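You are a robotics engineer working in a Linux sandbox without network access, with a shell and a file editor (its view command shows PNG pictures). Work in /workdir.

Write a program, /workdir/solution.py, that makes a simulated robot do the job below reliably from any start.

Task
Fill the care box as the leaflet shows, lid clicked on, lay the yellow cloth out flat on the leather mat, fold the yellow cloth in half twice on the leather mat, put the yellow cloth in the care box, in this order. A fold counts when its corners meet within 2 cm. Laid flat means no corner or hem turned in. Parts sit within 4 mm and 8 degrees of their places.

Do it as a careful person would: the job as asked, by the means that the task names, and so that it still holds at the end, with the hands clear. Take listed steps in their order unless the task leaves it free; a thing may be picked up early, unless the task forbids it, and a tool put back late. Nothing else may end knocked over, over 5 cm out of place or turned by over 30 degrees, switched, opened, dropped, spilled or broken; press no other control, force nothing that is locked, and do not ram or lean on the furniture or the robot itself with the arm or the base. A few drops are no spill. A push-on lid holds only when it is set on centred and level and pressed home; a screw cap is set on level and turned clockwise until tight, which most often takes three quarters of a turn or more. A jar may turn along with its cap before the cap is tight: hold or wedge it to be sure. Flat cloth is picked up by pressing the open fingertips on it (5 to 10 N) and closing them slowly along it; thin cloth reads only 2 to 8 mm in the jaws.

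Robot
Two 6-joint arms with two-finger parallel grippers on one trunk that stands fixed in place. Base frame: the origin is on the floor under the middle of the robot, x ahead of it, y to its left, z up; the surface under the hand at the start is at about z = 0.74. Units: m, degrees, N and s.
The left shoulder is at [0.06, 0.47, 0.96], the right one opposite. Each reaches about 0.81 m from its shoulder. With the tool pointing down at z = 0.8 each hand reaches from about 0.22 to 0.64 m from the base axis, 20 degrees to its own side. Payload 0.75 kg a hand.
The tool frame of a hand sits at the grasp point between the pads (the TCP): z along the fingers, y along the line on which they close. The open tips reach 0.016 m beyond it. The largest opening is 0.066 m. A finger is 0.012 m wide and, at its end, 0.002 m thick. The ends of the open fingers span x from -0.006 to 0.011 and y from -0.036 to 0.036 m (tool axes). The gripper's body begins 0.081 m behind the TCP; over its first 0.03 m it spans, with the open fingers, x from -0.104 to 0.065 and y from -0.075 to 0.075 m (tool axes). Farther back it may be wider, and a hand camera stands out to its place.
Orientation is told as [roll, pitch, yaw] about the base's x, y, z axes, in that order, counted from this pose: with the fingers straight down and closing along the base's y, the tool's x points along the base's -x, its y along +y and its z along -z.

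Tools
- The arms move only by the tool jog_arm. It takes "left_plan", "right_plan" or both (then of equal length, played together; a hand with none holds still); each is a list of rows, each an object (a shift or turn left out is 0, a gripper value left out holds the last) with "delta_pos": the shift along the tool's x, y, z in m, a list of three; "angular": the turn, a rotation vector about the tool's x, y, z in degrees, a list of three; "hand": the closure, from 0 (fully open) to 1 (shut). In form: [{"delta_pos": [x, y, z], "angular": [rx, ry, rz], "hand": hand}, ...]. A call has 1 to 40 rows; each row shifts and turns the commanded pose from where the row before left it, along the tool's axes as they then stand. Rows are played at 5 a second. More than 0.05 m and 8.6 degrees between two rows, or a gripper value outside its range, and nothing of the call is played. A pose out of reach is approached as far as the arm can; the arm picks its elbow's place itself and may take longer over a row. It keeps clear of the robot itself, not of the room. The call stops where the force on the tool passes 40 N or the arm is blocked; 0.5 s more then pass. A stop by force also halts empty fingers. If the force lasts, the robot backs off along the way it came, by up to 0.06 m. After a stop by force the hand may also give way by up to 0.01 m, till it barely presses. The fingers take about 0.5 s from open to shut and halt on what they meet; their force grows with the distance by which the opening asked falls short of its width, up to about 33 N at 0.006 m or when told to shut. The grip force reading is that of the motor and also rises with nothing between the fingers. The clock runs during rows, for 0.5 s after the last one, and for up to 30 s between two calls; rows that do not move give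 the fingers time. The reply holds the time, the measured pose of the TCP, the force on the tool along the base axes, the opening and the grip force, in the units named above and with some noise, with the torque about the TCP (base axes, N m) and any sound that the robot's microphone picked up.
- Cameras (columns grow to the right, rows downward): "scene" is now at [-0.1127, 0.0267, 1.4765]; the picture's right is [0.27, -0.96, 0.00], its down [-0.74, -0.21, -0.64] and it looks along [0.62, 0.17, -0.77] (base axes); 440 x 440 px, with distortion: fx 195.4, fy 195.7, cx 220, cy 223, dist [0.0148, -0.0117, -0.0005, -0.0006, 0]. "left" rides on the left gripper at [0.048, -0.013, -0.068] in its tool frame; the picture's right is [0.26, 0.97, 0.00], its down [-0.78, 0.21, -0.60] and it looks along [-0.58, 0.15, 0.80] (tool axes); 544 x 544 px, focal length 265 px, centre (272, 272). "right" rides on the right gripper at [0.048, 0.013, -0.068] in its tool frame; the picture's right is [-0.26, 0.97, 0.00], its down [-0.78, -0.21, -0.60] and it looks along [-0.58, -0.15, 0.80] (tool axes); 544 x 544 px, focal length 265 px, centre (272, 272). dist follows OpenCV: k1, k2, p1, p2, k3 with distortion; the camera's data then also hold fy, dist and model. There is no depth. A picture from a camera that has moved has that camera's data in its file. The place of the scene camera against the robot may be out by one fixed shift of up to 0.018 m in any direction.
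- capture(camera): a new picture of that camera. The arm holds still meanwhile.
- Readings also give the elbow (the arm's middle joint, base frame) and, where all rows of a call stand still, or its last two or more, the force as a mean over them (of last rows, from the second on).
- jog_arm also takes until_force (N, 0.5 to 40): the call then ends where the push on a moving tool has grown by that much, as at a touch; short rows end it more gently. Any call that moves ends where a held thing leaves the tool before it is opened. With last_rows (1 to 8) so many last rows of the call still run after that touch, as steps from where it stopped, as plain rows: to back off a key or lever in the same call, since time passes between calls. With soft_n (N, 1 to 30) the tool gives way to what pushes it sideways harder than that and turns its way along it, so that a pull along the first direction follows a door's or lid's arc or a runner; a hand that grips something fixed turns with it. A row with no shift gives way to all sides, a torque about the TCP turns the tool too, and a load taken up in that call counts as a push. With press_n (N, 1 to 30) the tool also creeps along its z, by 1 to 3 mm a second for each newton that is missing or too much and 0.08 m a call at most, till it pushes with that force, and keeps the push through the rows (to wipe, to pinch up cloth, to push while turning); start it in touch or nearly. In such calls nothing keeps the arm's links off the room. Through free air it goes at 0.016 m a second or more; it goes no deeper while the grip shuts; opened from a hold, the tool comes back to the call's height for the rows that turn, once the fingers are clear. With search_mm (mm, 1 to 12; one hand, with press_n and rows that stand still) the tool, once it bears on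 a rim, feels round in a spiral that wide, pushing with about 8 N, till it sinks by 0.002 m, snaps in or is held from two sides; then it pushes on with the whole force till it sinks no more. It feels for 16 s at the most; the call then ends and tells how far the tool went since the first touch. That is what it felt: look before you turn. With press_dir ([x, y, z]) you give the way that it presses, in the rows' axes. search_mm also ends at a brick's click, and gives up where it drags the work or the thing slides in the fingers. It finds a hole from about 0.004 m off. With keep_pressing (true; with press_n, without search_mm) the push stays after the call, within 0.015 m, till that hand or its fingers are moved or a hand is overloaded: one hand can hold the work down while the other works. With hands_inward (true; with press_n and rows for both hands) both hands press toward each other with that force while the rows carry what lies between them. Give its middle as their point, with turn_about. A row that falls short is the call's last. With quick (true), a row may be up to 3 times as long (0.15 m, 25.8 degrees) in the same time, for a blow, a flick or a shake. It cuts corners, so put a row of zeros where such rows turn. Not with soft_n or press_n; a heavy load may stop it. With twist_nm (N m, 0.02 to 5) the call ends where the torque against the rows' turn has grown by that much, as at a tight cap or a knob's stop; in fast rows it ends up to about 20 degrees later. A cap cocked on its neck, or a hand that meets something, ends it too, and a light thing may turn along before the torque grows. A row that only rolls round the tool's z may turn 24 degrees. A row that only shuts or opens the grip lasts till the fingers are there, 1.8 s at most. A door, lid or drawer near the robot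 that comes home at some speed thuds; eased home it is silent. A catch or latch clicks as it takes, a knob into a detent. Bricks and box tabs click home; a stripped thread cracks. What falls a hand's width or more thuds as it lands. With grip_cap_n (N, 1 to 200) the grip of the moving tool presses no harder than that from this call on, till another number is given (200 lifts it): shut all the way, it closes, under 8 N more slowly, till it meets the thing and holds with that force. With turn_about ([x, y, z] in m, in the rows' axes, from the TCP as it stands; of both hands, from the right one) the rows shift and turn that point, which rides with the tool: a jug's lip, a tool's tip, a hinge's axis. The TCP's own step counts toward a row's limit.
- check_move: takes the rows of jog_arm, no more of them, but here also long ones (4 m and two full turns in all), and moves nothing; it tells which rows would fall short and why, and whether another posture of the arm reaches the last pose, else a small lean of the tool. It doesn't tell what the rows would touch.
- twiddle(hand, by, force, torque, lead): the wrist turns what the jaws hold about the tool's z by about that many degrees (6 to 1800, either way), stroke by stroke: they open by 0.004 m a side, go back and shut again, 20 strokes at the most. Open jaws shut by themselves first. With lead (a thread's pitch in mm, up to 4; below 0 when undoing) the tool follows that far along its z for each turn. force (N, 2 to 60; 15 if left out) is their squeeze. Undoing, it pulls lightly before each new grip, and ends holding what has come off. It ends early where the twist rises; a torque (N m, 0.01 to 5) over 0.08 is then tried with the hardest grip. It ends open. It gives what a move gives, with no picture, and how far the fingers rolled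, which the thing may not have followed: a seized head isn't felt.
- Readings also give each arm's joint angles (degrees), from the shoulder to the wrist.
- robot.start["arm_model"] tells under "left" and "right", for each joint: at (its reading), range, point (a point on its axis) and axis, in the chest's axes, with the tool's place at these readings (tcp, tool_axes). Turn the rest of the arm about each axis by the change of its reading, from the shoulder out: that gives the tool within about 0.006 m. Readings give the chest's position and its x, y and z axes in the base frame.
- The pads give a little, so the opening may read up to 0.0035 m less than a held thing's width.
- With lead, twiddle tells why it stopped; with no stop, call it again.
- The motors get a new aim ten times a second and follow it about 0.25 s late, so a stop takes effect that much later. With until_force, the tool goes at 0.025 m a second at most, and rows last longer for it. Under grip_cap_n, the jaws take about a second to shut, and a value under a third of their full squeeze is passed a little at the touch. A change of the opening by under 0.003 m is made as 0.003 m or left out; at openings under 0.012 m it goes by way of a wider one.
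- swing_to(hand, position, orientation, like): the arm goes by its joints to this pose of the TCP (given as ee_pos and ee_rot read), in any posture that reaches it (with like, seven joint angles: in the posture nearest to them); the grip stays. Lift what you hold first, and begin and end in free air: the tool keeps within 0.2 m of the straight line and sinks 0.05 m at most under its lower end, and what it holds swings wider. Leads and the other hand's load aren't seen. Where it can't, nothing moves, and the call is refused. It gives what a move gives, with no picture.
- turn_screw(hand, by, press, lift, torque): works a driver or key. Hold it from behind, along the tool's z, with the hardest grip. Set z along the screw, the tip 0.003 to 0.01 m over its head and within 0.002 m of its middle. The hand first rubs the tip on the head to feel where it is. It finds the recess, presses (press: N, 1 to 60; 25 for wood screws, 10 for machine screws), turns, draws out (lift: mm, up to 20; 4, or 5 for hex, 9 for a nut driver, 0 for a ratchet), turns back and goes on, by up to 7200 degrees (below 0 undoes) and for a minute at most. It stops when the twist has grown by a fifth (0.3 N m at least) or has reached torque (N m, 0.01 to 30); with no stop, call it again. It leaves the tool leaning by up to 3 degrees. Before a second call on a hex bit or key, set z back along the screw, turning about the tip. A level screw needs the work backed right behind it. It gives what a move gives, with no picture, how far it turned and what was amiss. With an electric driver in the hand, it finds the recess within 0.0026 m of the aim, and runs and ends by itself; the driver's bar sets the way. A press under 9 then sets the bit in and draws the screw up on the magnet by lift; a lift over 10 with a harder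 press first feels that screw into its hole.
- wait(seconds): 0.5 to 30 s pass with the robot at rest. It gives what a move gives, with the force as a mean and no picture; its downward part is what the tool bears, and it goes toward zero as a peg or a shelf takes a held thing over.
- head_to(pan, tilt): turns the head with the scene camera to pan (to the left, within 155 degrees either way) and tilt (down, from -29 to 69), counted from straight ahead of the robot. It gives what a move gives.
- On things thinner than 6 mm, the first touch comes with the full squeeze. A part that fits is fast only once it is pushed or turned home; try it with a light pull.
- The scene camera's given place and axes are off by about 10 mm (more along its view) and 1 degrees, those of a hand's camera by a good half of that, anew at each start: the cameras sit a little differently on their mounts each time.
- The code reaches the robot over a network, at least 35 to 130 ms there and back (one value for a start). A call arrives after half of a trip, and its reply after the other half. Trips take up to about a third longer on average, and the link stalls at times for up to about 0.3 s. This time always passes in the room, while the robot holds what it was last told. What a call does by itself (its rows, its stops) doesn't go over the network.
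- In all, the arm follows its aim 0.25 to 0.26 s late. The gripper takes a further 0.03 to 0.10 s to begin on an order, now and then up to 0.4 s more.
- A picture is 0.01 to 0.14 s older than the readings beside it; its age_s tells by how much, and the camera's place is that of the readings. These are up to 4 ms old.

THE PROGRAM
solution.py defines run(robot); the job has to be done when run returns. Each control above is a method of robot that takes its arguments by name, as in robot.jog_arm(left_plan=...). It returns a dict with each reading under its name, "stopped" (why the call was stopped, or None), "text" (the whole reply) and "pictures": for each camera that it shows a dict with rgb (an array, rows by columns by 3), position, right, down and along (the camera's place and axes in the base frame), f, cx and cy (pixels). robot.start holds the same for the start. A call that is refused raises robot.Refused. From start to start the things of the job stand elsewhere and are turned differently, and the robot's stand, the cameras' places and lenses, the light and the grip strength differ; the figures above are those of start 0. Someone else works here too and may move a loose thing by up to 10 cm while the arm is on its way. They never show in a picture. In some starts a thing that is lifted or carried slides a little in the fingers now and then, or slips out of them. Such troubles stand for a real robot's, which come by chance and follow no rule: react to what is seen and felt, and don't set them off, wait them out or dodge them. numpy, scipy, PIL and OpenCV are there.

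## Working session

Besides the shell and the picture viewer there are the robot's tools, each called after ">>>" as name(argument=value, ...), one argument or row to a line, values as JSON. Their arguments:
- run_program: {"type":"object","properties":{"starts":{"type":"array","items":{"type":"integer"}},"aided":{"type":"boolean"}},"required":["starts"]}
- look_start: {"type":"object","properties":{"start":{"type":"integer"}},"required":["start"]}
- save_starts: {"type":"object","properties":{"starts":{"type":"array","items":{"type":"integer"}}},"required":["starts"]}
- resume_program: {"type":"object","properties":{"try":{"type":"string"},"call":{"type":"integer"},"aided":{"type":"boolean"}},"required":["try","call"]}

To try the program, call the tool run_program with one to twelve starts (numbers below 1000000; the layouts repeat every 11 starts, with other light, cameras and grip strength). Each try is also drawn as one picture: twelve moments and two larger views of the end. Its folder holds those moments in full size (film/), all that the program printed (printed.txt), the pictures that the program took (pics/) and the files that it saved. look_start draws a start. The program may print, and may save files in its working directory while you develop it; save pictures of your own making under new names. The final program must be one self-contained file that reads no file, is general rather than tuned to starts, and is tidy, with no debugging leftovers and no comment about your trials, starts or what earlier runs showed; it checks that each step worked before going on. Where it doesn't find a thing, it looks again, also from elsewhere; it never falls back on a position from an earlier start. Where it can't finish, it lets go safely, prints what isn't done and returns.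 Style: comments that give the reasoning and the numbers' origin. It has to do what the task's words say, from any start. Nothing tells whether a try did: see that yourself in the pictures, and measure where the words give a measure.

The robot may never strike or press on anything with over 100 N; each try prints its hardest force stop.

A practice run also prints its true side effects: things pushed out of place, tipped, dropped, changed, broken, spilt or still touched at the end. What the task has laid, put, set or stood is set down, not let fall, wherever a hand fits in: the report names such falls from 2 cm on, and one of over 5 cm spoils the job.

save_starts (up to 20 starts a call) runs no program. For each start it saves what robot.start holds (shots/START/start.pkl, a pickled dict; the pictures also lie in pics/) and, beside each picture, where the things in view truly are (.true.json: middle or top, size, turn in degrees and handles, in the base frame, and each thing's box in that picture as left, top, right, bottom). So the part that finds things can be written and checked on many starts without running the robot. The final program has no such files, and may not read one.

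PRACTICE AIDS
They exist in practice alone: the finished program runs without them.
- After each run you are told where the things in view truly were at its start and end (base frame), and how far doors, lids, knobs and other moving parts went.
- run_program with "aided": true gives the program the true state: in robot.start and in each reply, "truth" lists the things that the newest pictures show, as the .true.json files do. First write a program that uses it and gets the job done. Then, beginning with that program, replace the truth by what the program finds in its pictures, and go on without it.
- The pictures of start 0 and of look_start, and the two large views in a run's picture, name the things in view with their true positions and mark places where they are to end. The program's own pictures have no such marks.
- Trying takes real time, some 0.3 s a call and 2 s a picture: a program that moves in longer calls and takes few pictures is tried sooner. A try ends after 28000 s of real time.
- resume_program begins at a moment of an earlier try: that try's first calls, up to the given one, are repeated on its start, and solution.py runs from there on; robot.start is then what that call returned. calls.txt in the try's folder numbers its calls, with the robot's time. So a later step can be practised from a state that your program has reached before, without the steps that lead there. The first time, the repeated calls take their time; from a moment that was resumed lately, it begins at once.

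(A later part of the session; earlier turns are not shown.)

View /workdir/dev/m.png

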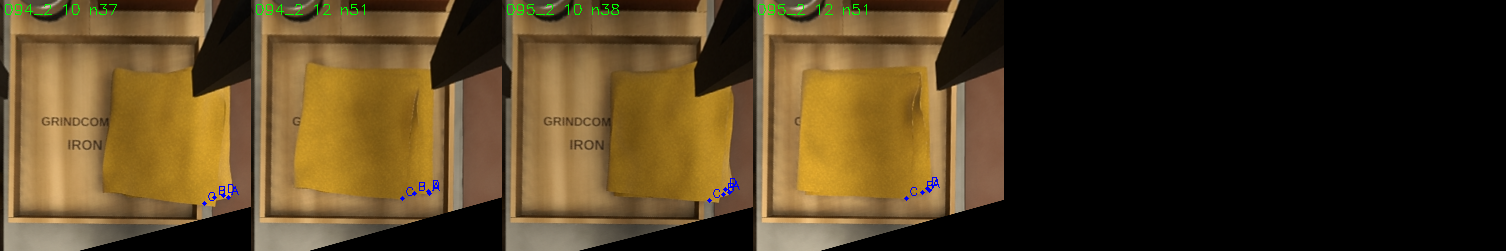

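```bash
cd /workdir; wc -l src/*.py dev/*.py | tail -60; cat src/i_cloth.py
```

```text
   151 src/f_eyes.py
    99 src/g_cloth_vision.py
   385 src/h_kit.py
   366 src/i_cloth.py
    63 dev/base.py
    13 dev/boxgeo.py
   185 dev/ex.py
    46 dev/fing.py
    73 dev/fit1.py
    46 dev/fit2.py
    19 dev/fit3.py
    14 dev/ik2.py
   120 dev/kin.py
     8 dev/lg.py
    51 dev/lib.py
    11 dev/ls.py
    12 dev/mont.py
    14 dev/ortho.py
    16 dev/ov.py
     6 dev/pm.py
    13 dev/pp.py
    18 dev/pv.py
    19 dev/sag.py
     3 dev/st.py
    21 dev/t_all.py
    24 dev/t_box.py
    13 dev/t_c.py
    23 dev/t_cal.py
    33 dev/t_cal2.py
    38 dev/t_cal3.py
    13 dev/t_drag.py
    25 dev/t_eg.py
     9 dev/t_f.py
     6 dev/t_f2.py
    18 dev/t_flip.py
    11 dev/t_i.py
    11 dev/t_id.py
    15 dev/t_id2.py
    12 dev/t_id3.py
    11 dev/t_in.py
    14 dev/t_ip.py
    70 dev/t_items.py
     7 dev/t_k.py
    13 dev/t_k2.py
     7 dev/t_kit.py
     5 dev/t_l.py
    10 dev/t_o.py
    19 dev/t_p.py
    19 dev/t_q.py
    15 dev/t_r.py
    28 dev/t_reg.py
    19 dev/t_s.py
     5 dev/t_sp.py
    44 dev/t_st.py
    16 dev/t_tent.py
    29 dev/t_two.py
    10 dev/t_x.py
     7 dev/t_z.py
    21 dev/tv.py
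  3420 total
# ----------------------------------------------------------------------------
# Handling the cloth
# ----------------------------------------------------------------------------
PRESS_REACH = 0.575      # a hand that presses needs some bend left in its arm
GATHER = 0.044           # the least opening that raises a pleat: narrower, the cloth stays flat
INSIDE = 0.011           # from a hem to the fingers' middle
SLACK = 0.004
SQUEEZE = 15             # well over the friction of the pressed fingertips


class Cloth:
    """Lays the cloth out, folds it twice and puts it into the box."""

    def __init__(self, body, eyes):
        self.body, self.eyes = body, eyes
        self.z = eyes.mat[2] + 0.001
        # The cloth's place: on the mat's near right part, where both hands reach its sides.
        self.middle = at_height(eyes.mat, self.z) - [0.025, 0.01, 0]

    # -- single moves ------------------------------------------------------------
    def carried(self, hand, point, yaw):
        """The most upright pose with the fingertips at a point."""
        return at_tips(point, self.body.arms[hand].leaning(np.asarray(point), yaw))

    def touching(self, hand, point, yaw, least=0.0, level=True):
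        """The pose with the fingertips' lowest edge on a point."""
        axes = self.body.arms[hand].leaning(point, yaw, level, least, PRESS_REACH)
        pos, axes = at_tips(point, axes)
        return pos + 0.0045 * np.clip(axes[2, 0] / 0.15, -1, 1) * axes[:, 0], axes

    def come_down(self, hand, pose, opening, within=0.001):
        body = self.body
        body.travel(hand, *raised(pose, 0.03), opening=opening)
        body.move(hand, raised(pose, 0.012), step=0.02)
        body.settle(hand, within=within, tries=3)
        if body.move(hand, raised(pose, 0.001), step=0.01):
            raise Miss("the fingers met something hard")

    def holds(self, hand):
        return 0.0007 < self.body.width(hand) < 0.025

    def pinch(self, hand, pose, opening=GATHER, shift=np.zeros(3), squeeze=SQUEEZE):
        """Presses the open fingertips on the cloth and closes them slowly, while the hand shifts."""
        body = self.body
        self.come_down(hand, pose, opening)
        body.press(hand, 7, [{}] * 5)
        note("   pinch", hand, (1000 * (body.pose(hand)[0] - pose[0])).round(1), round(attitude_parts(pose[1])[1]))
        pos, axes = body.aim[hand]
        rows = body.rows(hand, [(pos + t * shift, axes) for t in np.linspace(0, 1, 8)[1:]])
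        for row, width in zip(rows, np.linspace(opening, 0, 8)[1:]):
            row["hand"] = 1 - width / MAX_OPEN
        body.press(hand, 7, rows + [{}], grip_cap_n=squeeze)
        if body.width(hand) > 0.006:            # a pleat that settles reads as a slip, and ends the call
            body.press(hand, 7, [{"hand": 1.0}, {}, {}], grip_cap_n=200)
        note("   width", body.width(hand))
        return self.holds(hand)

    def plough(self, edge, inward, thick, opening=0.05):
        """Grips all layers at an edge; a pinch from above takes only the top one.

        One finger stands still on the cloth and pins its layers.  The other, lower by
        the cloth's thickness, comes along the mat and ploughs the edge up against it.
        """
        yaw = wrap(bearing(inward) + 90, 180)
        pos, axes = self.touching("left", at_height(edge, self.z + thick / 2) + (opening / 2 - 0.005) * inward, yaw)
        turned = rot(thick / opening * np.cross(inward, UP)) @ axes
        return self.pinch("left", (pos + TIP * (axes - turned)[:, 2], turned), opening, 0.6 * opening * inward, 200)

    def rub(self, hand, force, *way, step=0.006):
        """Presses on where the hand stands, and goes on pressing through some poses."""
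        body, poses = self.body, []
        for pose in way:
            poses += body.line(hand, poses[-1] if poses else body.aim[hand], pose, step, turn=6)
        body.press(hand, force, [{}] * 3 + body.rows(hand, poses))

    def carry(self, *way, step=0.02):
        """Moves the hands that hold the cloth through {hand: pose} way points."""
        body, hands = self.body, list(way[0])
        if len(hands) == 2:
            stopped = body.move_both(*way, step=step)
        else:
            stopped = body.move(hands[0], *(goal[hands[0]] for goal in way), step=step)
        if stopped or not all(self.holds(hand) for hand in hands):
            raise Miss("the cloth slipped")

    def let_go(self, hands, opening, back, rise=0.05):
        """Opens the fingers slowly, draws them out along their length, and rises upright."""
        body, plans = self.body, {}
        body.set_opening(hands, opening, 3)
        for hand in hands:
            start = pos, axes = body.aim[hand]
            out = pos - back * axes[:, 2], axes
            above = self.carried(hand, out[0] + axes @ PAD + rise * UP, attitude_parts(axes)[0])
            plans[hand] = body.rows(hand, body.line(hand, start, out, 0.01) + body.line(hand, out, above, 0.02))
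        body.play(plans)
        body.set_opening(hands, MAX_OPEN, grip_cap_n=200)

    def unhand(self, hand, outward):
        """Lets go of a hem that stands up between leaning fingers.

        The lower finger backs away level, so that the hem slides down its face and is not dragged.
        """
        body = self.body
        pos, axes = body.aim[hand]
        apart = axes[:, 1] * np.sign(axes[:, 1] @ outward)
        body.set_opening([hand], 0.012)         # opening reads as a slip, and would end the next call
        widths = np.linspace(0.012, 0.06, 6)
        rows = body.rows(hand, [(pos + w / 2 * (apart - 2 * apart[2] * UP), axes) for w in widths])
        for row, width in zip(rows, widths):
            row["hand"] = 1 - width / MAX_OPEN
        if body.play({hand: rows + [{}]}):
            body.set_opening([hand], widths[-1], 2)
        body.shift(hand, 0.05 * UP, step=0.015)
        body.set_opening([hand], MAX_OPEN, grip_cap_n=200)

    def slide(self, start, end, yaw, turn=0.0):
        """Shifts and turns the folded cloth under the open fingertips: its layers cling to each other."""
        self.come_down("left", at_tips(start + 0.002 * UP, attitude(yaw)), MAX_OPEN, within=0.002)
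        self.rub("left", 3, *(at_tips(start + t * (end - start) + 0.003 * UP, attitude(yaw + t * turn)) for t in (0.5, 1)))
        self.body.shift("left", 0.04 * UP, step=0.015)

    def set_down(self, places, pull=0.0):
        """Undoes pinches.  `places` gives each hand's point and the way to its free end of cloth.

        The free end hangs from the fingers, so the hand lands moving away from it.  Then
        the fingers open under pressure, and the outer one draws the pleat flat.
        """
        body, landing, plans = self.body, {}, {}
        for hand, (point, outward) in places.items():
            axes = body.arms[hand].leaning(point - 0.012 * outward * np.sign(outward @ (body.arms[hand].shoulder - point)), attitude_parts(body.aim[hand][1])[0], True, reach=PRESS_REACH)
            landing[hand] = at_tips(point - 0.012 * outward + 0.002 * UP, axes)
        self.carry({hand: (pos + 0.012 * places[hand][1] + 0.02 * UP, axes) for hand, (pos, axes) in landing.items()})
        body.settle(*places, within=0.003)
        self.carry(landing, step=0.008)
        for hand, (pos, axes) in landing.items():
            outward, slope = places[hand][1], abs(axes[2, 1])
            drawn = pos + (0.012 + pull) * outward
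            widths = np.linspace(0, GATHER, 7)[1:]
            poses = [(pos + t * (drawn - pos), axes) for t in (0, 0, 0, 0.5, 1)]
            poses += [(drawn + w / 2 * (outward + slope * UP), axes) for w in widths]
            plans[hand] = body.rows(hand, poses) + [{}]
            for row, width in zip(plans[hand][5:], widths):
                row["hand"] = 1 - width / MAX_OPEN
        if body.play(plans, press_n=4):         # opening reads as a slip
            body.set_opening(list(places), GATHER, 2)
        note("   set down", [(1000 * (body.pose(h)[0] - body.aim[h][0])).round().tolist() + [round(1000 * body.fingertips(h)[2])] for h in places])
        body.play({hand: body.rows(hand, body.line(hand, body.aim[hand], raised(body.aim[hand], 0.05), 0.015)) for hand in places})
        body.set_opening(list(places), MAX_OPEN, grip_cap_n=200)

    # -- looking -----------------------------------------------------------------
    def rough_look(self):
        return Sheet([self.eyes.overview()], Area((0.22, -0.45), (0.72, 0.68), 0.003), self.z + 0.005)

    def look(self, target, distance, height=0.0):
        """The outline from two sides, so that the fingers hide none of it."""
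        self.body.park("right")
        views = [self.eyes.look("left", target - [0.1 * distance, 0, 0], 1.14 * distance, -105, tilt=12),
                 self.eyes.look("left", target, distance, 0, tilt=-4)]
        return Sheet([view for view in views if view], Area.around(target, 0.6 * distance, 0.001), self.z + height)

    def close_look(self, hand, place, within):
        """The corner nearest to a place, seen from above by the hand that is to pinch it."""
        for turn in (0, -50, 50):
            view = self.eyes.look(hand, place, 0.22, self.body.arms[hand].outward(place) + turn)
            found = seen_corners(view, Area.around(place, 0.12, 0.0007), self.z) if view else []
            found = [corner for corner in found if norm(corner.tip - place) < within]
            if found:
                return min(found, key=lambda corner: norm(corner.tip - place))
        return None

    def corners(self, hand, target):
        """The corners that lie low: these show at the same place from two sides."""
        found, out = [], self.body.arms[hand].outward(target)
        for turn in (-75, 0, 75):
            view = self.eyes.look(hand, target, 0.32, out + turn)
            found += seen_corners(view, Area.around(target, 0.27, 0.001), self.z) if view else []
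        note("   seen", [((1000 * c.tip[:2]).round().tolist(), [round(bearing(h)) for h in c.hems], np.round(c.lengths, 3).tolist()) for c in found])
        return [corner for corner in found if sum(norm(corner.tip - other.tip) < 0.008 for other in found) > 1]

    # -- laying out --------------------------------------------------------------
    def pinch_corner(self, hand, corner, hem):
        """Gathers one of a corner's two hems, right beside the corner.  Returns the hand's yaw against that hem."""
        arm = self.body.arms[hand]
        point = corner.tip + (GATHER / 2 + 0.009) * corner.hems[hem] + INSIDE * corner.hems[1 - hem]
        out, along = arm.outward(point), bearing(corner.hems[hem])
        yaw = out + wrap(along + 90 - out, 180)
        pose = self.touching(hand, point, yaw)
        if not (arm.reaches(*pose) and self.pinch(hand, pose)):
            raise Miss("a corner of the cloth was not gripped")
        return wrap(yaw - along)

    def draw_out(self, corner):
        """Drags a corner along the table's near edge, so that the cloth trails to its right."""
        hand = "right"
        corner = self.close_look(hand, corner.tip, 0.015)
        if corner is None:
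            raise Miss("a corner of the cloth was lost from sight")
        self.pinch_corner(hand, corner, np.argmin([hem[1] for hem in corner.hems]))
        start = self.body.fingertips(hand)
        goal = np.array([0.325, start[1] + 0.19, self.z])
        yaw = attitude_parts(self.body.aim[hand][1])[0]
        way = [(at_height(start, self.z + 0.03), yaw), (goal + [0.005, -0.09, 0.03], 0), (goal + 0.03 * UP, 0)]
        self.carry(*({hand: self.carried(hand, point, yaw)} for point, yaw in way))
        self.set_down({hand: (goal, heading(90))})
        return goal + [-0.012, GATHER + 0.009, 0]

    def spread(self, left, right):
        """Lifts the cloth by two neighbouring corners and lays it on the mat, towards the robot."""
        body = self.body
        body.park()
        right = self.close_look("right", right, 0.02)
        body.park()
        left = self.close_look("left", left, 0.05)
        if left is None or right is None:
            raise Miss("a corner of the cloth was lost from sight")
        yaws = {"left": self.pinch_corner("left", left, 1), "right": self.pinch_corner("right", right, 0)}
        note("   yaws", yaws)
        apart = CLOTH_SIDE - 2 * INSIDE - SLACK
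        edge = self.middle - [CLOTH_SIDE / 2, 0, 0]

        def both(ahead, height, aside=0.0, narrower=0.0):
            return {hand: self.carried(hand, edge + [ahead, aside + side * (apart - narrower) / 2, height], yaws[hand])
                    for hand, side in zip(HANDS, (1, -1))}

        aside = (left.tip[1] + right.tip[1]) / 2 - edge[1]
        probe("pinched")
        self.carry({hand: raised(body.aim[hand], 0.05) for hand in HANDS},
                   both(0.065, 0.26, 0.8 * aside, 0.03), both(0.105, 0.36, 0.45 * aside, 0.01), both(0.245, 0.31), step=0.025)
        self.carry(both(0.29, 0.275), both(0.17, 0.19), both(0.05, 0.1), both(-0.022, 0.055), both(-0.045, 0.02))
        body.set_opening(HANDS, 0.03, 2)
        body.move_both(both(-0.06, 0.03), both(-0.06, 0.08), step=0.015)
        body.set_opening(HANDS, MAX_OPEN, grip_cap_n=200)

    def draw_back(self, sheet):
        """Draws the cloth to its place by the middle of its far hem."""
        start = sheet.edge((sheet.corners[1] + sheet.corners[2]) / 2, sheet.ahead) - 0.012 * sheet.ahead
        end = self.middle + [CLOTH_SIDE / 2 - 0.012, 0, 0]
        self.come_down("left", self.touching("left", start, 0, level=False), 0.0, within=0.002)
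        self.rub("left", 4, raised(self.touching("left", end, 0, level=False), 0.001))
        self.body.shift("left", 0.03 * UP, step=0.015)
        self.body.set_opening(["left"], MAX_OPEN)

    def lay_out(self):
        lead = None
        for _ in range(8):
            sheet = self.rough_look()
            note("rough", sheet.centre, round(sheet.share, 2))
            corners = self.corners("right", sheet.centre)
            if lead is None:
                lead = self.draw_out(min(corners, key=lambda corner: corner.tip[0]))
                continue
            partners = [corner.tip for corner in corners if 0.19 < norm(corner.tip - lead) < 0.32]
            if not partners:
                raise Trouble("no partner")
            return self.flatten(lead, min(partners, key=lambda tip: tip[0]))
        raise Trouble("the cloth does not lie flat")

    def flatten(self, left, right):
        for _ in range(3):
            self.spread(left, right)
            self.draw_back(self.look(self.middle - [0.04, 0, 0], 0.42))
            sheet = self.look(self.middle, 0.42)
            tell("flat", sheet)
            if sheet.is_rectangle(CLOTH_SIDE, CLOTH_SIDE, 0.024) and sheet.angles.max() < 110:
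                return sheet
            left, right = sheet.corners[[3, 0]]
        raise Trouble("the cloth does not lie flat")

    # -- folding -----------------------------------------------------------------
    def fold_once(self, sheet):
        """Lifts the cloth by the middles of its sides, and lays the two hanging halves down together."""
        body, corners = self.body, sheet.corners
        middles = {"right": (corners[0] + corners[1]) / 2, "left": (corners[2] + corners[3]) / 2}
        left = unit(middles["left"] - middles["right"])
        near = np.cross(UP, left)
        spots = {"left": sheet.edge(middles["left"], left) - 0.011 * left,
                 "right": sheet.edge(middles["right"], -left) + 0.011 * left}
        note("spots", spots)
        if not (self.pinch("left", self.touching("left", spots["left"], bearing(-left)))
                and self.pinch("right", self.touching("right", spots["right"], bearing(left), 24))):
            raise Miss("the cloth's sides were not gripped")
        held = {hand: (body.fingertips(hand), body.pose(hand)[1]) for hand in HANDS}

        def both(nearer, height, lean):
            turn = rot(np.radians(lean) * np.cross(UP, near))
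            return {hand: (tips + nearer * near + height * UP - TIP * turn @ axes[:, 2], turn @ axes)
                    for hand, (tips, axes) in held.items()}

        self.carry(both(0, 0.165, 0), step=0.015)
        self.carry(both(-0.05, 0.16, 20), *(both(0.125 * t - 0.04, 0.135 - 0.119 * t, 20 + 25 * t)
                                            for t in np.linspace(0, 1, 6)), step=0.012)
        self.let_go(HANDS, 0.02, 0.025)
        sheet = self.look(self.middle, 0.34, 0.001)
        tell("once", sheet)
        return sheet

    def fold_twice(self, sheet):
        """Takes both layers at the right end and lays them on the left end.

        A pinch from above takes the upper layer only.  So one finger stands still on
        the cloth, and the other, a little lower, ploughs both hems up from the mat.
        That leaves a pucker, which does no harm if it is far from the four corners.
        """
        body, left = self.body, sheet.left
        end = sheet.edge(sheet.corners[1] - self.a * sheet.ahead, -left)
        if not self.plough(end, left, 0.0035):
            raise Miss("the cloth's end was not gripped")
        start, axes = body.fingertips("left"), body.pose("left")[1]
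        note("   held", (start - end) @ left - 0.005)
        goal = sheet.edge(sheet.corners[2] - (self.a - self.bias) * sheet.ahead, left) - self.L * left + 0.016 * UP
        way = []
        for t in np.linspace(0.1, 1, 10):
            # The strong lean in mid-air tips the loose corners over to the right side.
            turned = rot(-np.radians(np.interp(t, [0, 0.55, 0.7, 1], [0, 67, 68, 49])) * sheet.ahead) @ axes
            tips = start + (goal - start) * (1 - np.cos(np.pi * t)) / 2 + 0.09 * np.sin(np.pi * t) * UP
            way.append({"left": (tips - TIP * turned[:, 2], turned)})
        self.carry(*way[:5], step=0.015)
        probe("mid")
        self.carry(*way[5:], step=0.015)
        body.settle("left", within=0.002, tries=2)
        self.eyes.look("right", sheet.centre, 0.25, tilt=20)
        probe("end")
        self.unhand("left", left)
        sheet = self.look(sheet.centre + 0.07 * left, 0.28, 0.004)
        tell("twice", sheet)
        return sheet

    a, bias, L = 0.095, 0.012, 0.034

    # -- into the box ------------------------------------------------------------
    def trailing(self, point):
        """The pose that leans back over the dragged cloth as far as the side bench leaves room."""
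        room = self.eyes.mat[1] + BENCH_BEYOND_MAT - point[1]
        lean = np.radians(np.arange(self.most, -1, -1))
        clear = 0.146 * np.sin(lean) + 0.078 * np.cos(lean) < room        # the far corner of the gripper's body
        return at_tips(point, attitude(0, np.degrees(lean[clear.argmax() if clear.any() else -1]), -90))

    def stow(self, sheet):
        tray = placed(self.eyes.find_box(), [*TRAY, BOX_FLOOR - BOX_HEIGHT])
        place = np.array([tray[0], self.middle[1], sheet.centre[2]])
        self.slide(sheet.centre, place, sheet.yaw - 128, 185 - sheet.yaw)
        sheet = self.look(place, 0.28, 0.004)
        tell("turned", sheet)
        self.drag_in(sheet, tray)

    thick, wide, high, last, side, most = 0.006, 0.045, 0.042, 0.0, 0.02, 20

    def drag_in(self, sheet, tray):
        body = self.body
        spine = sheet.edge(sheet.centre - self.side * sheet.ahead, sheet.left)
        if not self.plough(spine, -sheet.left, self.thick, self.wide):
            raise Miss("the folded cloth was not gripped")
        probe("shut")
        way = [[tray[0], spine[1] + 0.02, self.z + self.high], tray + [0, -0.09, self.high - 0.002], tray + [0, -0.04, 0.035], tray + [0, self.last, 0.017]]
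        for point in way:
            self.carry({"left": self.trailing(np.array(point) - [self.side, 0, 0])}, step=0.015)
            probe("in")
        self.let_go(["left"], 0.03, 0.0)
        for _ in range(3):
            sheet = self.look(tray, 0.28, tray[2] - self.z + 0.005)
            tell("stowed", sheet)
            gap = at_height(tray - sheet.centre, 0)
            if norm(gap) < 0.012:
                break
            start = sheet.centre + 0.03 * unit(gap)
            self.slide(start, start + gap, -90)
```

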